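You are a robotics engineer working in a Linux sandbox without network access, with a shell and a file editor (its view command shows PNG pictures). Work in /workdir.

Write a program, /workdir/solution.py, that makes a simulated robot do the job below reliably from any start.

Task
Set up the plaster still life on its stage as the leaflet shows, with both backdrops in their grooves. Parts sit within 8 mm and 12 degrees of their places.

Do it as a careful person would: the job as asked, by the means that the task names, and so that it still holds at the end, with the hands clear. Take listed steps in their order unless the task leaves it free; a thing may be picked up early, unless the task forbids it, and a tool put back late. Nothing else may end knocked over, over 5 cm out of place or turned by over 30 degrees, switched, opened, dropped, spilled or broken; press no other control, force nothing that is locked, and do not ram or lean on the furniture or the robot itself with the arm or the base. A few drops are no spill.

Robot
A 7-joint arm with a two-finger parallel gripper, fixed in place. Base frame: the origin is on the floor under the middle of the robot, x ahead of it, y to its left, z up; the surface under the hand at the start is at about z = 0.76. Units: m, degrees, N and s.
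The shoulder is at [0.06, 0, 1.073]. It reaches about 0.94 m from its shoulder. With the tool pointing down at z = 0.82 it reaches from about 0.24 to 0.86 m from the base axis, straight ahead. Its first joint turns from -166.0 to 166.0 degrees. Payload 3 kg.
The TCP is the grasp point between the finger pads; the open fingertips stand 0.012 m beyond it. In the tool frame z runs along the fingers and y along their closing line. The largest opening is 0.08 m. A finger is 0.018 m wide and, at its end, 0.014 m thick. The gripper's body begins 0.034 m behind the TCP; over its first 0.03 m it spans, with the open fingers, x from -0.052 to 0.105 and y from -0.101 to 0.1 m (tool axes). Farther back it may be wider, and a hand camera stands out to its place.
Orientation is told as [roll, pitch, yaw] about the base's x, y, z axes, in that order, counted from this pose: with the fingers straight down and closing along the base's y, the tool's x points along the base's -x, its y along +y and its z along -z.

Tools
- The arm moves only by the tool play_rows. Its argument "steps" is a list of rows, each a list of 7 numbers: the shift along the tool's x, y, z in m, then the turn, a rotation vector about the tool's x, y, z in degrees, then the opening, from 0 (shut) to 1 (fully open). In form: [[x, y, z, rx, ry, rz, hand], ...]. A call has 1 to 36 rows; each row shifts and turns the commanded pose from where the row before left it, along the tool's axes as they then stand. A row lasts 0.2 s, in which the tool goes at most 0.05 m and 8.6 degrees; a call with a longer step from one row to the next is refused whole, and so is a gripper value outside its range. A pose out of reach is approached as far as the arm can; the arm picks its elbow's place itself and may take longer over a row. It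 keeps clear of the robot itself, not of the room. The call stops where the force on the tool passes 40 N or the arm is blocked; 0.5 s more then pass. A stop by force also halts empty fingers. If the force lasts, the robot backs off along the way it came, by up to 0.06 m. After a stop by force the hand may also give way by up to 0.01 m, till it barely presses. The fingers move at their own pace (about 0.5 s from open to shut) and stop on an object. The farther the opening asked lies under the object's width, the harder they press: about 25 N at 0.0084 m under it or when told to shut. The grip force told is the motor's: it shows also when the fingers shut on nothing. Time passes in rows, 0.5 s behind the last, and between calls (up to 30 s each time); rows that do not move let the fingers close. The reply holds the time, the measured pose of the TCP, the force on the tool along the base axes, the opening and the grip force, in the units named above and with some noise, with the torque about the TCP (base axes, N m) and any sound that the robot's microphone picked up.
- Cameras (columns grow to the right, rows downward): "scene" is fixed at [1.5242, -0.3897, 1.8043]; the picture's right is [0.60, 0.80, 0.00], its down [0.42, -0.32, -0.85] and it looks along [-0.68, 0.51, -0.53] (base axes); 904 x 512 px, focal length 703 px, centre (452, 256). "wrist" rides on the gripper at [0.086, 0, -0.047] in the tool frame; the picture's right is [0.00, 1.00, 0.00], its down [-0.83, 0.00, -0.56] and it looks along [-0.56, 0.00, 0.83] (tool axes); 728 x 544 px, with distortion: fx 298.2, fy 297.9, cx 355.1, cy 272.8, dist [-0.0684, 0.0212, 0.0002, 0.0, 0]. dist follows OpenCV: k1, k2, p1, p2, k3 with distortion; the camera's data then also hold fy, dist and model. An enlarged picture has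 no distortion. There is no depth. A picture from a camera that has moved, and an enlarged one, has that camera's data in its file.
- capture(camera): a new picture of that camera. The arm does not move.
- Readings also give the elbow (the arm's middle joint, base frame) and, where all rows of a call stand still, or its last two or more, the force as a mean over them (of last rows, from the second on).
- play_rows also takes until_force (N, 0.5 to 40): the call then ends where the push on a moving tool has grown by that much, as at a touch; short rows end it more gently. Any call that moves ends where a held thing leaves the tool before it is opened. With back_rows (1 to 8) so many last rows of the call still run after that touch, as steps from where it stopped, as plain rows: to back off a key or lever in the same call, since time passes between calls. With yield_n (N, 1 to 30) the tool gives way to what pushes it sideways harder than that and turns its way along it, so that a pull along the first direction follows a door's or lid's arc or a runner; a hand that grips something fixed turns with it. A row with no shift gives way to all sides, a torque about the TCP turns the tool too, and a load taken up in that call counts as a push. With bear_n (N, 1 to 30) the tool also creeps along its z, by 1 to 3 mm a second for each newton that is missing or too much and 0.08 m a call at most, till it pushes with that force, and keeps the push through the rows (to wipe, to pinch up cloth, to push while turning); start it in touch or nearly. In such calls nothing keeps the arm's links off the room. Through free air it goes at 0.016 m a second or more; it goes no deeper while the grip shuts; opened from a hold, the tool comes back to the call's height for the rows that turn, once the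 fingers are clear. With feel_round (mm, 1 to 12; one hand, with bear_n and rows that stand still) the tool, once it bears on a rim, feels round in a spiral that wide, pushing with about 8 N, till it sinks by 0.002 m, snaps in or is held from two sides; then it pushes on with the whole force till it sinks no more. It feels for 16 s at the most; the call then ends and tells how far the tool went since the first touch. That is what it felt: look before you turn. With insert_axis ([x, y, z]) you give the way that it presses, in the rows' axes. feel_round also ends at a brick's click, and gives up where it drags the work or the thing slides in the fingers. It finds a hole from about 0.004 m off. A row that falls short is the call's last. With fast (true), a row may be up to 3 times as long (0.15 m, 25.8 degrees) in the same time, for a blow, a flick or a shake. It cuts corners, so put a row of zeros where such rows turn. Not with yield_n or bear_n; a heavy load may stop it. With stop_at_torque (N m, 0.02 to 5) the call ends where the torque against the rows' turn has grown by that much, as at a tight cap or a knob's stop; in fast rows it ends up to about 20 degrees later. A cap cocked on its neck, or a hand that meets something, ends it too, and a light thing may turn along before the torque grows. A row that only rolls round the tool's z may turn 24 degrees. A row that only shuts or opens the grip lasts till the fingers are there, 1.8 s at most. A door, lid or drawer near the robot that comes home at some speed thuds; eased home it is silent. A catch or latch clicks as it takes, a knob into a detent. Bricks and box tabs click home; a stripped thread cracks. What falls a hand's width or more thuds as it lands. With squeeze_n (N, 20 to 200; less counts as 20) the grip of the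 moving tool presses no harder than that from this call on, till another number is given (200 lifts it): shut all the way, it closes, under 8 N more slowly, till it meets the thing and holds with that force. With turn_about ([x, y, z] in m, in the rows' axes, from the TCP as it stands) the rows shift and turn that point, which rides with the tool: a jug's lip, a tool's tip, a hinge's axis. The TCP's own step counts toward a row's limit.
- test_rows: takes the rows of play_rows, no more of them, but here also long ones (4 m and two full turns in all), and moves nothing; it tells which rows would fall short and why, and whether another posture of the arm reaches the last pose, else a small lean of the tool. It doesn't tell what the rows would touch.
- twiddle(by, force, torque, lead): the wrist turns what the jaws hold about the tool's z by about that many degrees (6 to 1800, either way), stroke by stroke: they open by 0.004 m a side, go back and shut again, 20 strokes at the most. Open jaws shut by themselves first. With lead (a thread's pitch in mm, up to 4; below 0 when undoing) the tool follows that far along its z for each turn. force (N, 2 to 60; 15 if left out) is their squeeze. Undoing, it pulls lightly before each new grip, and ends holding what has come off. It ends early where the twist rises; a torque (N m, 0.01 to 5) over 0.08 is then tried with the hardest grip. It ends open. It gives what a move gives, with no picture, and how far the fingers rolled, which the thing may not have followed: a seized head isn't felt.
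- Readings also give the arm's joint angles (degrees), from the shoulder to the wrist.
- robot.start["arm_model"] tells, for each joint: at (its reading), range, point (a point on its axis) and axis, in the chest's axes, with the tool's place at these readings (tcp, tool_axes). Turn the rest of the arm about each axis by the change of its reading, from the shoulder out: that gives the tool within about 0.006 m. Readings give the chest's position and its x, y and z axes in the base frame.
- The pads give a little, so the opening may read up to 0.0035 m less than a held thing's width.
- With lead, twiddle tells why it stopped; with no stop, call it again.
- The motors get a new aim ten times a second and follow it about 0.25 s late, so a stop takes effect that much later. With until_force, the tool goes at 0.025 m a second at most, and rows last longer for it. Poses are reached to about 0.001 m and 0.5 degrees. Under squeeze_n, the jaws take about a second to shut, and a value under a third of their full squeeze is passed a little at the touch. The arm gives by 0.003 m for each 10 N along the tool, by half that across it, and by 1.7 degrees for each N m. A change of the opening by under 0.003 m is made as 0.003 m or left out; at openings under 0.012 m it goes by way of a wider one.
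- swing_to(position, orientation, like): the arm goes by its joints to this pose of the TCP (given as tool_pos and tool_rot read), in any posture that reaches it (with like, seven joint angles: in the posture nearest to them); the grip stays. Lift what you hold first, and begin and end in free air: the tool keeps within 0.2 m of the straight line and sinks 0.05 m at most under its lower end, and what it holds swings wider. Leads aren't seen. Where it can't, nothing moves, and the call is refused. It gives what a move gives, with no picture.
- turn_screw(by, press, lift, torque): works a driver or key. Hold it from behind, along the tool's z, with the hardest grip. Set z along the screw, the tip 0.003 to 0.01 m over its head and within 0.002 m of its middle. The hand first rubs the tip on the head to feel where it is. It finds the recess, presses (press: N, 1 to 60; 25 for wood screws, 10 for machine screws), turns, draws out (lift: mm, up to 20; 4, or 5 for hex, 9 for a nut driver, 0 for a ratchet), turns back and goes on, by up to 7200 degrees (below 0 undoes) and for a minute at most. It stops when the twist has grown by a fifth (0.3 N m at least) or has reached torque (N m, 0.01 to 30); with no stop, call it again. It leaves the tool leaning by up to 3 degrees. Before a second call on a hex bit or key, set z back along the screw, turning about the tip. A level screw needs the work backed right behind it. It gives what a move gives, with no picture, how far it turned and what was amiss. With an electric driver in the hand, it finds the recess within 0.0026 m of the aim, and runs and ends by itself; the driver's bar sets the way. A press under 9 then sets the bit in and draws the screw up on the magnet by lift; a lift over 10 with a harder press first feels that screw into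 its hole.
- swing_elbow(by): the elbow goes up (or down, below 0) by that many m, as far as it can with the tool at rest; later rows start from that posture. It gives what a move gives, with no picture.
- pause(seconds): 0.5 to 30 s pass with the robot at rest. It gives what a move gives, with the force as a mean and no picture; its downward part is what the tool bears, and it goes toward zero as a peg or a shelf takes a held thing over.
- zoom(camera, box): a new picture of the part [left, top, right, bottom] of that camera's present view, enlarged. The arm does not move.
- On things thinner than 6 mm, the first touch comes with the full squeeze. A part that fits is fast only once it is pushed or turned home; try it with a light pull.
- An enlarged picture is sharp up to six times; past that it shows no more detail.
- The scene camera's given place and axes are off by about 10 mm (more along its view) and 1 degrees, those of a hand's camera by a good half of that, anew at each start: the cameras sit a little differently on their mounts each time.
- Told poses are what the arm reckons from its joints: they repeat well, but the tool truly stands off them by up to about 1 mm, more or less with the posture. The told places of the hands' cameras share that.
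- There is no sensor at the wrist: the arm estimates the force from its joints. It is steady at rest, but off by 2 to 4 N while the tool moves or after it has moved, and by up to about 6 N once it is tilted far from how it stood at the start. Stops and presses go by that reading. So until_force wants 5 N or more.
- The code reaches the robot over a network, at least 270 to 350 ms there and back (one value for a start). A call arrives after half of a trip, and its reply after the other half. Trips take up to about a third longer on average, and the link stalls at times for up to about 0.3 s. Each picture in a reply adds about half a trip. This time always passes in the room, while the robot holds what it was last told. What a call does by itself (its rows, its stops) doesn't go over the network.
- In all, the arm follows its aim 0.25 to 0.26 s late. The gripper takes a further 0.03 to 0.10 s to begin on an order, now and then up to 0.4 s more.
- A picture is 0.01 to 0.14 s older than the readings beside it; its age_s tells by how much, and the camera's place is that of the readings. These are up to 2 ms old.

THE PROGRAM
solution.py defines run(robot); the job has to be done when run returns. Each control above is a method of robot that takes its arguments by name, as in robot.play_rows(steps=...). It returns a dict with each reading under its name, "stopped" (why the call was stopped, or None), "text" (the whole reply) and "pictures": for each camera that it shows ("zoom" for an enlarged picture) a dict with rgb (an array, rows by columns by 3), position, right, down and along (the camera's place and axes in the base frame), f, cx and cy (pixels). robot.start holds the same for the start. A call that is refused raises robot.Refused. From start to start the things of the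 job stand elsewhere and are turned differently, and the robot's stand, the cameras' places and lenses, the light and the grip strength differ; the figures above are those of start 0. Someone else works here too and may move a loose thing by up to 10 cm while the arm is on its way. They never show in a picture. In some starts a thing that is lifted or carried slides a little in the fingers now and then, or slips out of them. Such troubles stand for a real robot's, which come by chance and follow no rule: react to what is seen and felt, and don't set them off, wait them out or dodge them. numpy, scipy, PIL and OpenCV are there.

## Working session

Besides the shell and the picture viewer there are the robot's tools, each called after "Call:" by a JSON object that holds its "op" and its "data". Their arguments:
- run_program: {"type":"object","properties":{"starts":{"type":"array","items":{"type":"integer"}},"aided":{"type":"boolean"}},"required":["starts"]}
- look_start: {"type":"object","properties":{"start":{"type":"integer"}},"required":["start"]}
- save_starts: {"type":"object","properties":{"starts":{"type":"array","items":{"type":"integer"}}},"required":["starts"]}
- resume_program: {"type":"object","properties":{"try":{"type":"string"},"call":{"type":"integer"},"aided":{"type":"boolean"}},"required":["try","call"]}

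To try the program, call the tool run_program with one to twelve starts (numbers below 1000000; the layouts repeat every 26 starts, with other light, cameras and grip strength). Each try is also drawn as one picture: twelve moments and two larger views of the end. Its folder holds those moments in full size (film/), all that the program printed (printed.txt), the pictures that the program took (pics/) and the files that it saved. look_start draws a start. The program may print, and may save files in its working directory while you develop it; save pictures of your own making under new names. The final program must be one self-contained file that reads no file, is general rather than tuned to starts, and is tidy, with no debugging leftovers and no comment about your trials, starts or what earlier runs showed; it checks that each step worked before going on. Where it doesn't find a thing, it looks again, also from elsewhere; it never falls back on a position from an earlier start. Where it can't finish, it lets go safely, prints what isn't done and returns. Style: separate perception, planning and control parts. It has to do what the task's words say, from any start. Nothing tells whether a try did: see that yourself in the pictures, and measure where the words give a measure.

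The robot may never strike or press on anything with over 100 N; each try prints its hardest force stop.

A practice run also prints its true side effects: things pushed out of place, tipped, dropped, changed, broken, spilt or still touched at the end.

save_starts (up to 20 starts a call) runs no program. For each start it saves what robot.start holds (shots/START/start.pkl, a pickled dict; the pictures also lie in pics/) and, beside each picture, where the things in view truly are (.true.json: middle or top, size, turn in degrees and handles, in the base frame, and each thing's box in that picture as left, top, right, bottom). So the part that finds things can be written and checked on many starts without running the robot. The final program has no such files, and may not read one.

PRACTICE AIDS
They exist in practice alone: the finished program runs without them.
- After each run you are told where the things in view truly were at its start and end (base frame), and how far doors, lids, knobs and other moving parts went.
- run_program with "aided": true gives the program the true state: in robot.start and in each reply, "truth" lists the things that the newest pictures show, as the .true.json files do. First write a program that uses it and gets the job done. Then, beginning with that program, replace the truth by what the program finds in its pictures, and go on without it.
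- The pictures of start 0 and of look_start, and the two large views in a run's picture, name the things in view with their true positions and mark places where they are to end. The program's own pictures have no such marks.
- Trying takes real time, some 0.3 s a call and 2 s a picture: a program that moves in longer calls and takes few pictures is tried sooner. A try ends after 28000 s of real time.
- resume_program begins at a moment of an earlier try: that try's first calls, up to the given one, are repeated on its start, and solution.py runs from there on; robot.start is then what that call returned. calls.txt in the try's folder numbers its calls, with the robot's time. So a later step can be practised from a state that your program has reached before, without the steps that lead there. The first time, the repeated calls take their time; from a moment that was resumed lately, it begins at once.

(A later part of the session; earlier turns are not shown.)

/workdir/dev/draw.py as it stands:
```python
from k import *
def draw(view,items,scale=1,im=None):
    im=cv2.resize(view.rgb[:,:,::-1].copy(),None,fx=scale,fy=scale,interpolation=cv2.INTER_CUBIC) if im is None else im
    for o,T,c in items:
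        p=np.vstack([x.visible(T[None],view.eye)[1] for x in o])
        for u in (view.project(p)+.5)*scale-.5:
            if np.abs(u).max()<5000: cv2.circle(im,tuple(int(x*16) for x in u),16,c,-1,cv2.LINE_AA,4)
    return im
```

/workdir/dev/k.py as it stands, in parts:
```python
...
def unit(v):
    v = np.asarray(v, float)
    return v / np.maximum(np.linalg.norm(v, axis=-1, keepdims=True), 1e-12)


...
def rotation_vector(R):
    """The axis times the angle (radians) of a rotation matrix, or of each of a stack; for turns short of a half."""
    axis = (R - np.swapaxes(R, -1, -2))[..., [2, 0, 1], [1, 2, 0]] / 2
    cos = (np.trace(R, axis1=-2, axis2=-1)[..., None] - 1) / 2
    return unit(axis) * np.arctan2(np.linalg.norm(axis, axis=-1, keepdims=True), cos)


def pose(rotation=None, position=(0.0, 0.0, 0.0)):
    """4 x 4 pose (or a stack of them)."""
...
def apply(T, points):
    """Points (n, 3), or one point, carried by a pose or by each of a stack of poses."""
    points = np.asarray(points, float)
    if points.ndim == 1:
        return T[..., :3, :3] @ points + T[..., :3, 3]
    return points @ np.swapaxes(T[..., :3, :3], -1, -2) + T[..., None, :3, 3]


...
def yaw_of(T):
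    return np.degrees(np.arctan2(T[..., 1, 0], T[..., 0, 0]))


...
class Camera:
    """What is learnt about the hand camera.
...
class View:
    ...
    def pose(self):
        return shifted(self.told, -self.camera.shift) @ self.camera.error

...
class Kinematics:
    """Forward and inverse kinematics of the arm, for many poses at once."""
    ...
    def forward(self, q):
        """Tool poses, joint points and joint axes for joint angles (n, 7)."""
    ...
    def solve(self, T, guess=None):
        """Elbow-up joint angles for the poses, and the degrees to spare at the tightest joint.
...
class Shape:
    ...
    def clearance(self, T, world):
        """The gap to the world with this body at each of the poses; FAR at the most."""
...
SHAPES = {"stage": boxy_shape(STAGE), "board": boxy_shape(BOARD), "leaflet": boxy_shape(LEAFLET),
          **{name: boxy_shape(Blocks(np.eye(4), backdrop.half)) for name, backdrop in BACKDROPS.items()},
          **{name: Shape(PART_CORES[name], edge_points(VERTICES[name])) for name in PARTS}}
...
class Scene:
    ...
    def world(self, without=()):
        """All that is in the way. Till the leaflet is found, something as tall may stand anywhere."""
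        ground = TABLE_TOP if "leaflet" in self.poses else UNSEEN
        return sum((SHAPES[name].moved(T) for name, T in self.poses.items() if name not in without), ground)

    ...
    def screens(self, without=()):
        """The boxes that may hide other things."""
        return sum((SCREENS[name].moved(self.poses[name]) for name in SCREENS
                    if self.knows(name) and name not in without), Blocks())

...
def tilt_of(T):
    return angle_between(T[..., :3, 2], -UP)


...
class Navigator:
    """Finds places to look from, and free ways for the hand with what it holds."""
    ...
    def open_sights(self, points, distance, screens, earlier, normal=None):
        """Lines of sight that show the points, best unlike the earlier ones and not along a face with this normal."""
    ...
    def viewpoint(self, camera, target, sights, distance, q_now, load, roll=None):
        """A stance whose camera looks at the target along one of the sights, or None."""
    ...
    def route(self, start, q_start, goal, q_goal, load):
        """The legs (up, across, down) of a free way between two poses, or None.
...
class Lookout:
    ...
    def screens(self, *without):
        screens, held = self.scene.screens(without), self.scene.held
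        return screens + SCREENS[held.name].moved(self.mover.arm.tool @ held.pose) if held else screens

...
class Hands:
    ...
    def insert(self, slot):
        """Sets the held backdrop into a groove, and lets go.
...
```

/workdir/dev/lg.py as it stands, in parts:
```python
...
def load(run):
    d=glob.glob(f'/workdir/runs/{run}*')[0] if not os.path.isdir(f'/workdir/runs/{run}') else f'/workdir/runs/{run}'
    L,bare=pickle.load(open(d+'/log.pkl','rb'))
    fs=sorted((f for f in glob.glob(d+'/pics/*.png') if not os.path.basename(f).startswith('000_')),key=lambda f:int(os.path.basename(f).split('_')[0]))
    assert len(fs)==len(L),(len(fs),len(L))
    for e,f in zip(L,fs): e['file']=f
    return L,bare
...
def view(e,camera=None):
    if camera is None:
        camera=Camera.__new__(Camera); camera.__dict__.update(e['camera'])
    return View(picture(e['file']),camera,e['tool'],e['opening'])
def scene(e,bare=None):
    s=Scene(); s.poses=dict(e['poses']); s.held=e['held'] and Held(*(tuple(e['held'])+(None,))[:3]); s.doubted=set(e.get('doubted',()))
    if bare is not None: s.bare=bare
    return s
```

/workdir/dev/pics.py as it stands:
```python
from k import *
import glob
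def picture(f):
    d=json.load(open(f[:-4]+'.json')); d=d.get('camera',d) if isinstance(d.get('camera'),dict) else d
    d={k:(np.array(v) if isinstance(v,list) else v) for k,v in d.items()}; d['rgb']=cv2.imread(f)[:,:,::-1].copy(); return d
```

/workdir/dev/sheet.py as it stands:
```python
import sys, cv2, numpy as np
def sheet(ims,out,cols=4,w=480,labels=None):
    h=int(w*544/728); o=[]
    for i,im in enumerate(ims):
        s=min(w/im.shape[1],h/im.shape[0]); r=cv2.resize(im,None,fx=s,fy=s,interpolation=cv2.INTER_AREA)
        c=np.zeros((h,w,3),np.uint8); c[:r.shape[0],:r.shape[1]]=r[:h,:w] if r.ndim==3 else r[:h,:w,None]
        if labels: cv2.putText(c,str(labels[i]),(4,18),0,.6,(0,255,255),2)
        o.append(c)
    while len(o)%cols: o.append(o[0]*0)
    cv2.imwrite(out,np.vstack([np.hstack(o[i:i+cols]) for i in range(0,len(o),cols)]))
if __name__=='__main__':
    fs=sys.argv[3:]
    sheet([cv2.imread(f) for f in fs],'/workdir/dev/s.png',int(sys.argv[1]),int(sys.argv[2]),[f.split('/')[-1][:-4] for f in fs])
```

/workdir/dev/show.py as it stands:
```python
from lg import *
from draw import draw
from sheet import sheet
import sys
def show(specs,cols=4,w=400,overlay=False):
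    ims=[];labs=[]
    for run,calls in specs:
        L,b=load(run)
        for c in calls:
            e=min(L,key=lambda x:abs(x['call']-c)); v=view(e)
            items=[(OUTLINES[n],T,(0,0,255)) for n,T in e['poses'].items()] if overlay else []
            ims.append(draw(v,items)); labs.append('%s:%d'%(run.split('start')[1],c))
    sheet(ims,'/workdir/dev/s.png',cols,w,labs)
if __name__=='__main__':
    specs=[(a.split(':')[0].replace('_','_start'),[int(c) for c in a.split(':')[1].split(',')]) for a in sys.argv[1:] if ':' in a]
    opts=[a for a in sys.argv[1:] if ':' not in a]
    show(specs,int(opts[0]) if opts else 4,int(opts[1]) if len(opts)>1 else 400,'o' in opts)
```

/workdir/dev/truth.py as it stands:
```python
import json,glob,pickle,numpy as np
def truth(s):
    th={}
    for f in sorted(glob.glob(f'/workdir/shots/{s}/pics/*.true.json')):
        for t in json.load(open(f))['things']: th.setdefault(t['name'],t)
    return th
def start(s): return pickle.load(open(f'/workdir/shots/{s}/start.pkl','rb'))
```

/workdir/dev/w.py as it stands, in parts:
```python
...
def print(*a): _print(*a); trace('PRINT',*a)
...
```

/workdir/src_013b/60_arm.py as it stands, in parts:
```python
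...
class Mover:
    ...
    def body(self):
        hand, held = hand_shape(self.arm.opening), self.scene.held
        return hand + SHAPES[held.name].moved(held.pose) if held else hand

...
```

```bash
cd /workdir; for s in 3 9 10 14; do echo == $s; grep -E "INJECT|plan|regrip|beside|dip|s down|PRINT|placed|STOP" runs/021_start$s/trace.txt | awk '{ $2=""; print }' | sed 's/ backdrop//; s/\[[^]]*\]$//; s/ True//' | cut -c1-70 | paste -sd'|' | sed 's/|[0-9]* *dip [^ ]*/ d/g; s/|[0-9]* *beside/ B/g; s/|\([0-9]*\) *plan/\n\1 plan/g; s/|[0-9]* */ | /g' | cut -c1-420; done
```

```text
== 3
27  plan wide 1.24 [63.,0.,52.] 20 84.2 0 | INJECT 25 0 B 34.7 B 36.3 | regrip 12.5 0.0036  B 12.1 d -5.6  | down [-0.993,0.571,0.26]  | placed wide (1.11e-16,0)
67 plan narrow 0.0675 [-24.5,0.,43.] 0 94.5 0 | INJECT 14 -3 B 26.5 B 27.4 | regrip 12.3 0.0036  B 11.6 d -5.9  | down [-1.164,-0.082,0.778]  | placed narrow (2.72e-16,1.71e-06)
107 plan wide False 1.24 [-63.,0.,52.] 20 66.4 0 | INJECT 14 3 B 26.7 B 27.5 | regrip 12.1 0.0036  B 11.8 d -5.9  | down [0.31,0.258,0.288]  | placed wide (2.78e-17,3.42e-06)
149 plan narrow False 0.0675 [-24.5,0.,43.] 0 91.9 0 | INJECT 14 0 B 24.9 B 25.2 | regrip 12.6 0.0036  B 12 d 0.1  d -5.7  | down [0.546,0.439,0.424]  | placed narrow (1.59e-16,3.19e-06)
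191 plan wide 1.24 [63.,0.,52.] 20 84.2 0 | INJECT 25 6 | STOP stopped in row 13: the held thing left the tool; the command | PRINT Setback the arm was stopped: stopped in row 13: the held th
213 plan wide 1.16 [63.,0.,52.] 16.6 83.6 0 | INJECT 0 0 B 10 d -5.2  | down [-0.921,0.527,0.651]  | placed wide (2.22e-16,2.09e-06)
245 plan narrow 0.0675 [-24.5,0.,43.] 0 94.6 0 | INJECT 25 -6 B 38.5 B 40.4 | regrip 11.8 0.0036  B 10.6 d -5.3  | down [-0.8,-0.3,5.1]  | placed narrow (0.00886,5.29)
285 plan narrow 0.085 [-24.5,0.,43.] 5.29 95.1 0 | INJECT 0 0 B 11.7 d -4.9  | down [0.179,0.096,0.222]  | placed narrow (2.54e-16,4.52e-06) | PRINT Not done: cube, tube, cone, ball, prism.
== 9
27  plan wide 0.225 [63.,0.,43.] 0 115 0 | INJECT 25 6 B 38.4 B 39.4 | regrip 12.3 0.0037  B 12 d -5.2  | down [-0.711,-0.018,0.137]  | placed wide (1.14e-16,4.52e-06)
67 plan narrow 0.0675 [-24.5,0.,43.] 0 119 0 | INJECT 25 -6 B 38.7 B 40.2 | regrip 12.3 0.0036  B 11.5 d -5.1  | down [-1.1,-0.7,2.6]  | placed narrow (0.0111,5.29)
107 plan narrow 0.085 [-24.5,0.,43.] 5.29 130 0 | INJECT 0 0 B 12 d -5.2  | down [0.013,-0.711,0.229]  | placed narrow (2.72e-16,7.24e-06)
136 plan wide False 0.225 [-63.,0.,43.] 0 75.4 0 | INJECT 20 10 B 29.2 B 32.2 | regrip 11.9 0.0038  B 12.2 d -0.1  d -0.4  d -6.2  | down [0.322,0.274,-0.235]  | placed wide (1.57e-16,0)
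180 plan narrow False 0.0675 [-24.5,0.,43.] 0 129 0 | INJECT 20 -10 B 33.6 B 44.3 | regrip 12.4 0.0036  B 13.8 d 0.2  d -0.1  d -1  B 12.4 d -0.5  d -1  d -1.7  B 10.4 d -0.1  d -0.3  d -1.6  B 8.89 d -0.4  d -0.5  d -1  B 8.59 d -0.2  d -0.3  d -0.4  | PRINT Setback the narrow did not go into its groove B 8.19 d 0  d -0.2  d -0.4  B 8.09 d -0.2  d -0.5  d -0.5  B 7.99 d 0.2  d -0.2  d -0.4  B 7.89 d -0.5  d -0.6  d 
349 plan narrow False 0.341 [-24.5,0.,43.] 20.9 90.2 0 | INJECT 0 0 B 10.9 d 0.2  d 0  d -6.4  | down [-0.571,0.393,0.415]  | placed narrow (4.97e-16,8.71e-06)
385 plan wide 0.225 [63.,0.,43.] 0 116 0 | INJECT 0 4 B 12.7 d -6.2  | down [-1.4,-0.3,5.1]  | placed wide (3.43e-16,8.87e-06)
417 plan narrow 0.0675 [-24.5,0.,43.] 0 119 0 | INJECT 0 -4 B 12.6 d -5.9  | down [-0.591,0.203,0.579]  | placed narrow (5.28e-16,9.43e-06) | PRINT Not done: cube, tube, cone, ball, prism.
== 10
28  plan wide 1.3 [63.,0.,52.] 20 112 0 | INJECT 25 6 B 37.9 B 39.7 | regrip 12.6 0.0035  B 11.9 d -6.1  | down [-0.925,0.159,1.298]  | placed wide (1.11e-16,0)
68 plan narrow 0.0675 [-24.5,0.,43.] 0 115 0 | INJECT 25 -6 B 33.4 B 45.8 | regrip 11.9 0.0035  B 12.5 d -0.1  d -0.2  d -0.4  B 12.1 d -0.1  d -0.9  d -1  B 10.9 d -5.2  | down [0.216,-0.003,0.808]  | placed narrow (2.48e-16,3.82e-06)
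144 plan wide False 1.21 [63.,0.,52.] 10 60.4 0 | INJECT 20 10 B 32.9 B 35.7 | regrip 11.8 0.0035  B 10.3 d 0.1  d -5  | down [-0.3,0.2,2.9]  | placed wide (0.0182,3.44)
186 plan wide False 0.232 [-63.,0.,43.] 3.44 109 0 | INJECT 0 0 B 10.4 d 0.1  d -6.1  | down [0.806,-0.038,1.083]  | placed wide (2.54e-16,6.27e-06)
218 plan narrow False 0.0675 [-24.5,0.,43.] 0 95 0 | INJECT 20 -10 B 34.6 B 44.8 | regrip 12 0.0035  B 14.1 d -0.3  d 0  d -1.8  B 12.2 d 0.4  d -0.4  d -1.6  B 10.6 d 0  d -0.6  d -2  B 9.32 d -0.3  d -1.4  d -1.9  B 7.62 d 0  d -0.1  d -0.1  | PRINT Setback the narrow did not go into its groove B 7.52 d -0.2  d 0  d 0  B 7.52 d -0.4  d -0.7  d -0.7  B 7.22 d 0  d -0.2  d -0.6  B 7.02 d 0  d -0.1  d -0.1  B 7.42 d -
387 plan narrow False 0.275 [-24.5,0.,43.] 18.2 83.6 0 | INJECT 0 0 B 11.2 d -5.8  | down [0.481,0.422,1.158]  | placed narrow (5.8e-16,9.2e-06)
426 plan wide 1.19 [63.,0.,52.] 10 113 0 | INJECT 0 4 B 12.4 d -0.1  d -6.2  | down [-1.,-0.1,4.8]  | placed wide (0.00653,3.44)
460 plan wide 1.23 [-63.,0.,52.] 20 68.6 0 | INJECT 0 0 B 11.7 d -5.8  | down [0.048,-0.032,0.778]  | placed wide (0.006,3.44)
490 plan wide 1.32 [63.,0.,52.] 23.4 71.3 0 | INJECT 0 0 B 12.1 d -7  | down [-0.005,-0.169,-0.008]  | placed wide (6.38e-16,1e-05)
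520 plan narrow 0.0675 [-24.5,0.,43.] 0 116 0 | INJECT 0 -4 B 10.6 d -6.7  | down [-1.5,0.1,4.1]  | placed narrow (5.55e-16,1.06e-05) | PRINT Not done: cube, tube, cone, ball, prism.
== 14
32  plan wide 0.225 [63.,0.,43.] 0 115 0 | INJECT 14 0 B 25.6 B 25.8 | regrip 11.4 0.0038  B 11.3 d -6.3  | down [0.194,-0.331,0.033]  | placed wide (1.24e-16,3.62e-06)
72 plan narrow 0.0947 [-24.5,0.,43.] 0 120 0 | INJECT 25 6 B 39.2 B 40.6 | regrip 11.8 0.0034  B 10.5 d -5.9  | down [2.2,0.7,7.1]  | PRINT Setback there is no place to look from | PRINT Setback there is no place to look from | PRINT Setback there is no place to look from | PRINT Setback there is no place to look from | PRINT Setback there is no place to look from | PRINT Setback there is no place to look from | PRIN
```

```bash
cd /workdir/dev; python - <<'E'
from lg import *
for run in ['021_start9','021_start14']:
  L,b=load(run)
  print([ (e['call']) for e in L if e['held']][:30])
E
python show.py 021_9:39,41,79,81,148,150,192,194 4 440; sed -n '/INJECT 25 6/,$p' ../runs/021_start14/trace.txt | head -20 | cut -c1-150; tail -22 ../runs/021_start14/calls.txt | head -12
```

```text
[38, 40, 78, 80, 117, 147, 149, 189, 191, 212, 225, 238, 251, 265, 278, 291, 304, 317, 360, 362, 396, 398, 428, 430]
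[43, 45, 83]
  72  209s INJECT 25 6
  75  215s follow board 1 2.14 [-0.4,1.6,0.] 0.00497
  80  225s grip narrow backdrop 0.0034 0.004 [0.6,0.,-0.2]
  81  228s carry 0.0248 0 66.6
  83  237s follow stage 1 1.79 [-0.187,0.098,0.] 0.0074
  86  244s beside 39.2 True
  89  252s beside 40.6 True
  91  257s regrip 11.8 0.0034 [-0.6,0.2,0.4]
  93  266s beside 10.5 True
  97  273s dip 0.369 -5.9 [0.,-0.6,-0.6]
  99  280s down [2.2,0.7,7.1] [-0.2,-1.,-0.4]
 104  292s PRINT Setback there is no place to look from
 106  318s PRINT Setback there is no place to look from
 108  336s PRINT Setback there is no place to look from
 108  336s PRINT Setback there is no place to look from
 108  336s PRINT Setback there is no place to look from
 108  336s PRINT Setback there is no place to look from
 110  368s PRINT Setback there is no place to look from
 112  386s PRINT Setback there is no place to look from
 114  410s PRINT Setback there is no place to look from
99 279.8 s play_rows
100 281.4 s play_rows
101 284.2 s play_rows
102 286.1 s play_rows
103 291.5 s play_rows
104 291.8 s zoom
105 317.7 s play_rows
106 318.1 s zoom
107 336.1 s play_rows
108 336.4 s zoom
109 368.0 s play_rows
110 368.3 s zoom
```

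View /workdir/dev/s.png

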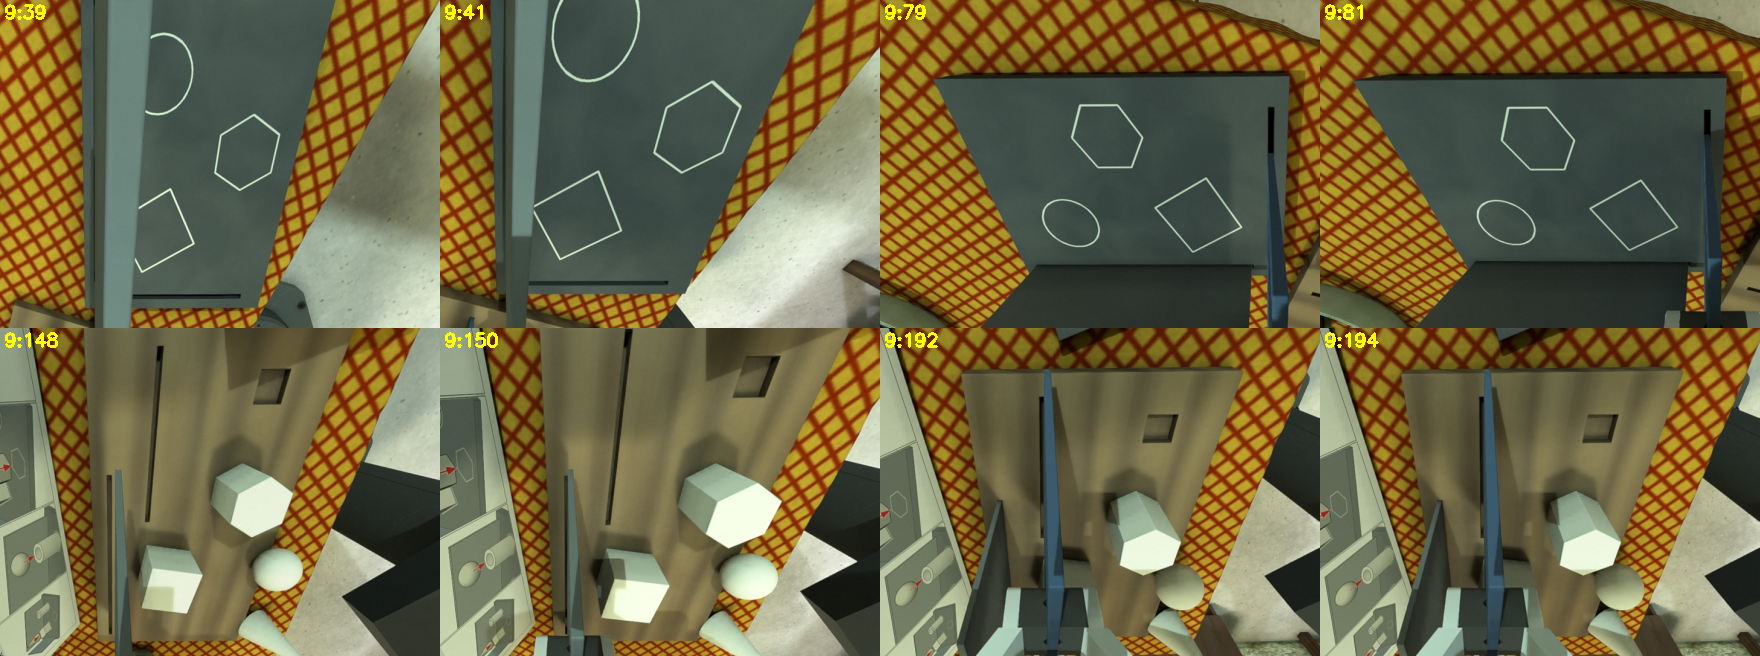

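```bash
cd /workdir/dev; cat > d2.py <<'E'
from lg import *
from truth import start
import time
L,b=load('021_start14'); e=next(x for x in L if x['call']==104)
sc=scene(e,b); K=Kinematics(start(14)); N=Navigator(K,sc)
cam=Camera.__new__(Camera); cam.__dict__.update(e['camera'])
q=K.solve(e['tool'])[0][0]; print(e['tool'][:3,3].round(3),q.round(),e['opening'])
name='narrow backdrop'; T=sc.poses[name]; pts=apply(T,SHAPES[name].points[::len(SHAPES[name].points)//40]); tg=pts.mean(0)
earlier=[unit(tg-view(e).eye)]
load_=N.load(e['opening'])
s=N.open_sights(pts,0.36,sc.screens([name]),earlier,T[:3,1])
st=N.viewpoint(cam,tg,s,0.36,q,load_); print(st.cost,st.tool[:3,3].round(3),st.joints.round(),tilt_of(st.tool))
t=time.time(); print(N.route(e['tool'],q,st.tool,st.joints,load_) is not None,time.time()-t)
share=np.linspace(0,1,40)[:,None]; J=q+share*(st.joints-q); R=K.forward(J)[0]
direct=pose(R[:,:3,:3],(1-share)*e['tool'][:3,3]+share*st.tool[:3,3])
qq,sp=K.solve(direct,J); print(sp.round()); print(qq[::5].round()); print(load_.body.clearance(direct,sc.world()).round(3))
E
python d2.py
```

```text
[0.733 0.438 1.061] [  27.   43.    1.   63.   32.   63. -179.] 0.0802
296.7143323377712 [0.444 0.579 1.071] [  63.   18.   -1.  101.  -42.   49. -185.] 36.05544960084023
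True 0.017058610916137695
[29. 29. 29. 29. 29. 29. 29. 28. 28. 28. 28. 28. 28. 28. 27. 27. 27. 27.
 27. 27. 27. 27. 27. 26. 26. 26. 26. 26. 26. 26. 26. 26. 25. 25. 25. 25.
 25. 25. 25. 25.]
[[  27.   43.    0.   63.   33.   63. -180.]
 [  32.   38.    0.   69.   23.   62. -180.]
 [  36.   34.    0.   75.   14.   60. -181.]
 [  41.   30.    0.   80.    4.   58. -182.]
 [  45.   27.   -0.   85.   -6.   57. -182.]
 [  50.   24.   -0.   90.  -15.   55. -183.]
 [  54.   22.   -0.   94.  -25.   53. -183.]
 [  59.   19.   -0.   98.  -34.   51. -184.]]
[0.04 0.04 0.04 0.04 0.04 0.04 0.04 0.04 0.04 0.04 0.04 0.04 0.04 0.04
 0.04 0.04 0.04 0.04 0.04 0.04 0.04 0.04 0.04 0.04 0.04 0.04 0.04 0.04
 0.04 0.04 0.04 0.04 0.04 0.04 0.04 0.04 0.04 0.04 0.04 0.04]
```

```bash
cd /workdir/runs/021_start14; ls | head -20; ls pics | tail -8; cat pics/$(ls pics | grep -v true | grep json | tail -1) | head -40; cd ../../dev; python - <<'E'
from lg import *
L,b=load('021_start14')
for e in L[-10:]: print(e['call'],e['who'][:4],e['tool'][:3,3].round(3),tilt_of(e['tool']).round(),yaw_of(e['tool']).round(),e['doubted'])
E
```

```text
calls.txt
film
film.png
log.pkl
pics
printed.txt
solution.py
trace.txt
145_zoom.json
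145_zoom.png
148_zoom.json
148_zoom.png
151_zoom.json
151_zoom.png
154_zoom.json
154_zoom.png
{"position": [0.8172, 0.4299, 1.1084], "right": [0.2525, -0.8102, -0.5291], "down": [-0.7901, -0.4883, 0.3706], "along": [-0.5585, 0.3245, -0.7634], "f": 729.3, "cx": 391.3, "cy": 214.8, "age_s": 0.038}83 ['close', 'confirm', '<genexpr>', 'check_base'] [0.619 0.521 0.926] 0.0 -88.0 set()
104 ['close', 'views_of', 'examine', 'move'] [0.733 0.438 1.061] 32.0 13.0 set()
106 ['close', 'views_of', 'examine', 'move'] [0.734 0.437 1.061] 33.0 13.0 set()
108 ['close', 'views_of', 'examine', 'move'] [0.734 0.437 1.06 ] 33.0 13.0 set()
110 ['close', 'views_of', 'examine', 'move'] [0.734 0.437 1.06 ] 33.0 13.0 set()
112 ['close', 'views_of', 'examine', 'move'] [0.734 0.437 1.06 ] 33.0 13.0 set()
114 ['close', 'views_of', 'examine', 'move'] [0.734 0.437 1.06 ] 33.0 13.0 set()
116 ['close', 'views_of', 'examine', 'move'] [0.733 0.437 1.06 ] 33.0 13.0 set()
118 ['close', 'views_of', 'examine', 'move'] [0.734 0.437 1.061] 33.0 13.0 set()
120 ['close', 'views_of', 'examine', 'move'] [0.734 0.438 1.06 ] 33.0 13.0 set()
```

```bash
cd /workdir/dev; cat >> d2.py <<'E'
from scipy.optimize import least_squares
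print('----')
for q3 in (-60,-40,-20,20,40,60):
    def f(x):
        F=K.forward(np.insert(x,2,q3))[0][0]; return np.append(F[:3,3]-e['tool'][:3,3],0.3*rotation_vector(F[:3,:3]@e['tool'][:3,:3].T))
    r=least_squares(f,np.delete(q,2)); q1=np.insert(r.x,2,q3)
    for earl in ([],earlier):
        s=N.open_sights(pts,0.36,sc.screens([name]),earl,T[:3,1])
        st=N.viewpoint(cam,tg,s,0.36,q1,load_)
        qg=K.solve(st.tool,st.joints)[0][0]
        t=time.time(); ok=N.route(e['tool'],q1,st.tool,qg,load_) is not None
        print(q1.round(),st.tool[:3,3].round(3),st.joints.round(),ok,round(time.time()-t,1))
E
python d2.py | sed -n '/----/,$p'; python - <<'E'
from truth import start
print(start(14)['arm_model']['range'])
E
```

```text
----
[  58.   57.  -60.   60.   79.   82. -190.] [0.734 0.437 1.06 ] [  27.   43.    1.   63.   33.   63. -180.] True 0.0
[  58.   57.  -60.   60.   79.   82. -190.] [0.468 0.57  1.069] [ 59.  36.  -0.  66. -17.  87.  37.] True 0.0
[  50.   49.  -40.   61.   63.   74. -188.] [0.734 0.437 1.06 ] [  27.   43.    1.   63.   33.   63. -180.] True 0.0
[  50.   49.  -40.   61.   63.   74. -188.] [0.468 0.57  1.069] [ 59.  36.  -0.  66. -17.  87.  37.] True 0.0
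[  39.   44.  -20.   62.   47.   68. -184.] [0.734 0.437 1.06 ] [  27.   43.    1.   63.   33.   63. -180.] True 0.0
[  39.   44.  -20.   62.   47.   68. -184.] [0.444 0.579 1.071] [  63.   18.   -1.  101.  -42.   49. -185.] True 0.0
[  15.   44.   20.   64.   18.   60. -174.] [0.734 0.437 1.06 ] [  27.   43.    1.   63.   33.   63. -180.] True 0.0
[  15.   44.   20.   64.   18.   60. -174.] [0.444 0.579 1.071] [  63.   18.   -1.  101.  -42.   49. -185.] True 0.0
[   4.   49.   40.   65.   -0.   58. -166.] [0.732 0.447 1.066] [  29.   46.    0.   55.   23.   68. -159.] True 0.0
[   4.   49.   40.   65.   -0.   58. -166.] [0.444 0.579 1.071] [  63.   18.   -1.  101.  -42.   49. -185.] True 0.0
[  -6.   58.   60.   64.  -21.   60. -157.] [0.732 0.447 1.066] [  29.   46.    0.   55.   23.   68. -159.] True 0.0
[  -6.   58.   60.   64.  -21.   60. -157.] [0.444 0.579 1.071] [  63.   18.   -1.  101.  -42.   49. -185.] True 0.0
[[-164.0, 164.0], [-99.0, 99.0], [-164.0, 164.0], [6.0, 174.0], [-164.0, 164.0], [-33.0, 179.0], [-209.0, 119.0]]
```

```bash
cd /workdir; cat > solution.py <<'E'
def run(robot):
    print({k:v for k,v in robot.start.items() if k in ('joint angles','tool_pos','tool_rot','elbow','finger_gap','text')})
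E
```

```text
(no output)
```

Call:
{"op": "resume_program", "data": {"try": "021_start14", "call": 103, "aided": true}}

```text
start 14: the program ran to its end; ended at 292 s after 0 calls; force stops 0; side effects: none; picture: runs/022_start14/film.png
truly, at the start (base frame, m): still-life stage middle [0.511, 0.542, 0.769], turned -177.0 degrees; wide backdrop middle [0.098, 0.606, 0.834], turned 2.0 degrees; narrow backdrop middle [0.222, 0.572, 0.834], turned 2.0 degrees; plaster cube middle [0.215, 0.444, 0.8], turned -94.0 degrees; plaster tube middle [0.123, 0.452, 0.81], turned 109.0 degrees; plaster cone middle [0.19, 0.514, 0.816], turned -168.0 degrees; plaster ball middle [0.259, 0.521, 0.798], turned 27.0 degrees; plaster prism middle [0.281, 0.624, 0.802], turned -120.0 degrees; cast board middle [0.145, 0.531, 0.768], turned 2.0 degrees
truly, at the end (base frame, m): still-life stage middle [0.51, 0.542, 0.769], turned -177.0 degrees; wide backdrop middle [0.505, 0.472, 0.836], turned 3.0 degrees; narrow backdrop middle [0.617, 0.548, 0.842], turned 92.0 degrees; plaster cube middle [0.215, 0.444, 0.8], turned -94.0 degrees; plaster tube middle [0.123, 0.452, 0.81], turned 109.0 degrees; plaster cone middle [0.19, 0.514, 0.816], turned -168.0 degrees; plaster ball middle [0.259, 0.521, 0.798], turned 27.0 degrees; plaster prism middle [0.281, 0.624, 0.802], turned -120.0 degrees; plain ear cup middle [0.801, 0.78, 0.801], turned to 0.0 degrees (shut 0.0, open 95.0)
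truly, parts that move: sharpener crank turns from 0 (shut) to 360 (open) degrees: 0 at the start, 0 to 0 on the way, 0 at the end; eraser case lid turns from 0 (shut) to 120 (open) degrees: -0 at the start, -0 to -0 on the way, -0 at the end; plain ear cup turns from 0 (shut) to 95 (open) degrees: 0 at the start, 0 to 0 on the way, 0 at the end; keyed ear cup turns from 0 (shut) to 95 (open) degrees: 0 at the start, 0 to 0 on the way, 0 at the end
{'text': "time_s: 291.5\ntool_pos: [0.7331, 0.4376, 1.0611]\ntool_rot: [-31.8, 6.9, -167.3]\nft_force: [-0.5, -0.5, 0.0]\nft_torque: [0.02, 0.0, -0.11]\nfinger_gap: 0.0802\ngrip_force: 0.0\njoint angles: [-123.7, -54.9, 124.0, 60.5, 75.8, 80.2, -189.8]\nelbow: [0.2751, 0.1992, 1.217]\njoints allow a turn about the tool's z of: [300.0, -20.0]\nchest position: [-0.0, -0.0002, 1.073]\nchest axes: [[1.0, 0.0, 0.0], [0.0, 1.0, 0.0], [0.0, 0.0, 1.0]]", 'tool_pos': [0.7331, 0.4376, 1.0611], 'tool_rot': [-31.8, 6.9, -167.3], 'finger_gap': 0.0802, 'joint angles': [-123.7, -54.9, 124.0, 60.5, 75.8, 80.2, -189.8], 'elbow': [0.2751, 0.1992, 1.217]}
```

```bash
cd /workdir; ls; ls src dev; wc -l src/*; cat dev/x.sh dev/mk.sh dev/head.py dev/wrap.py
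```

```text
dev
pics
runs
shots
solution.py
src
src_013b
src_014
src_016
src_020
start0
dev:
a.txt
b.txt
b_base.py
b_base2.py
b_bd.py
b_leaf.py
b_lik.py
b_loose.py
b_one.py
b_rank.py
b_seat.py
b_spots.py
b_st.py
base2.txt
basic.py
bench.py
chk.py
collect.py
colp.py
colp2.py
cols.pkl
cols.py
d1.py
d2.py
data.py
draw.py
e1.py
e2.py
e3.py
e4.py
ed.py
hand.png
handview.py
head.py
k.py
k_old.py
leaf.png
lg.py
m1.py
mk.sh
o0.txt
o1.txt
p1.py
p2.py
pics.py
q1.py
q2.py
q3.py
q4.py
s.png
s_seat.py
scenes0.png
scenes18.png
scenes9.png
seat.txt
sheet.py
show.py
slides.py
st.pkl
st.py
stage_mean.npy
stage_rect.png
t.py
t13.py
t_cal.py
t_model.py
t_over.py
t_parts.py
t_place.py
t_wish.py
tr.py
truth.py
w.py
wrap.py
wrap_ins.py
wrap_slide.py
x.sh
x1.py
x2.py
x3.py

src:
10_geometry.py
15_things.py
20_vision.py
30_finding.py
40_kinematics.py
45_room.py
50_grasps.py
55_planner.py
57_routes.py
60_arm.py
70_lookout.py
80_job.py
   113 src/10_geometry.py
   137 src/15_things.py
   314 src/20_vision.py
   355 src/30_finding.py
    74 src/40_kinematics.py
   167 src/45_room.py
    70 src/50_grasps.py
   338 src/55_planner.py
   104 src/57_routes.py
   167 src/60_arm.py
   294 src/70_lookout.py
   364 src/80_job.py
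  2497 total
cd /workdir; sh dev/mk.sh; cat dev/k.py dev/$1 > solution.py
cd /workdir; cat dev/head.py src/[1-8]*.py > dev/k.py
import numpy as np, cv2, time, pickle, json
from collections import namedtuple
from contextlib import suppress
from copy import deepcopy
from functools import lru_cache
from itertools import product
from scipy import ndimage
from scipy.sparse import csr_matrix
from scipy.spatial import ConvexHull
from scipy.spatial.transform import Rotation, Slerp
def trace(*a): pass


import inspect as _inspect, traceback as _tb
_LOG=[]; _STATE={'t':0,'calls':0}
def _fmt(x):
    if isinstance(x,np.ndarray): return np.array2string(x,precision=3 if np.abs(x).max()<1.5 else 1,suppress_small=True,separator=',').replace(' ','')
    if isinstance(x,(float,np.floating)): return '%.3g'%x
    if isinstance(x,tuple): return '('+','.join(map(_fmt,x))+')'
    return str(x)[:90]
def trace(*a): _STATE['f'].write('%4d %4.0fs '%(_STATE['calls'],_STATE['t'])+' '.join(map(_fmt,a))+'\n'); _STATE['f'].flush()
class _Proxy:
    def __init__(s,r): s.r=r; s.start=r.start; s.Refused=r.Refused
    def __getattr__(s,n):
        def call(**kw):
            rep=getattr(s.r,n)(**kw); _STATE['calls']+=1; _STATE['t']=rep.get('time_s',_STATE['t']); job=_STATE['job']
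            if n in('capture','zoom'):
                _LOG.append(dict(call=_STATE['calls'],who=[f.function for f in _inspect.stack(0)[1:7]],tool=job.arm.tool,opening=job.arm.opening,truth=rep.get('truth'),
                    poses=dict(job.scene.poses),held=job.scene.held and tuple(job.scene.held)[:2],doubted=set(job.scene.doubted),camera=dict(job.lookout.camera.__dict__)))
            elif rep.get('stopped') and 'as much as was asked' not in rep['stopped']: trace('STOP',rep['stopped'])
            return rep
        return call
_Job=Job; _run=run
class Job(_Job):
    def __init__(s,robot): _STATE['job']=s; super().__init__(robot)
_print=print
def print(*a): _print(*a); trace('PRINT',*a)
def run(robot):
    _STATE['f']=open('trace.txt','w'); t0=time.time()
    try: _run(_Proxy(robot))
    except Exception: _STATE['f'].write(_tb.format_exc()); raise
    finally:
        trace('real',time.time()-t0,'cpu',time.process_time()); pickle.dump((_LOG,_STATE['job'].scene.bare),open('log.pkl','wb'))
```

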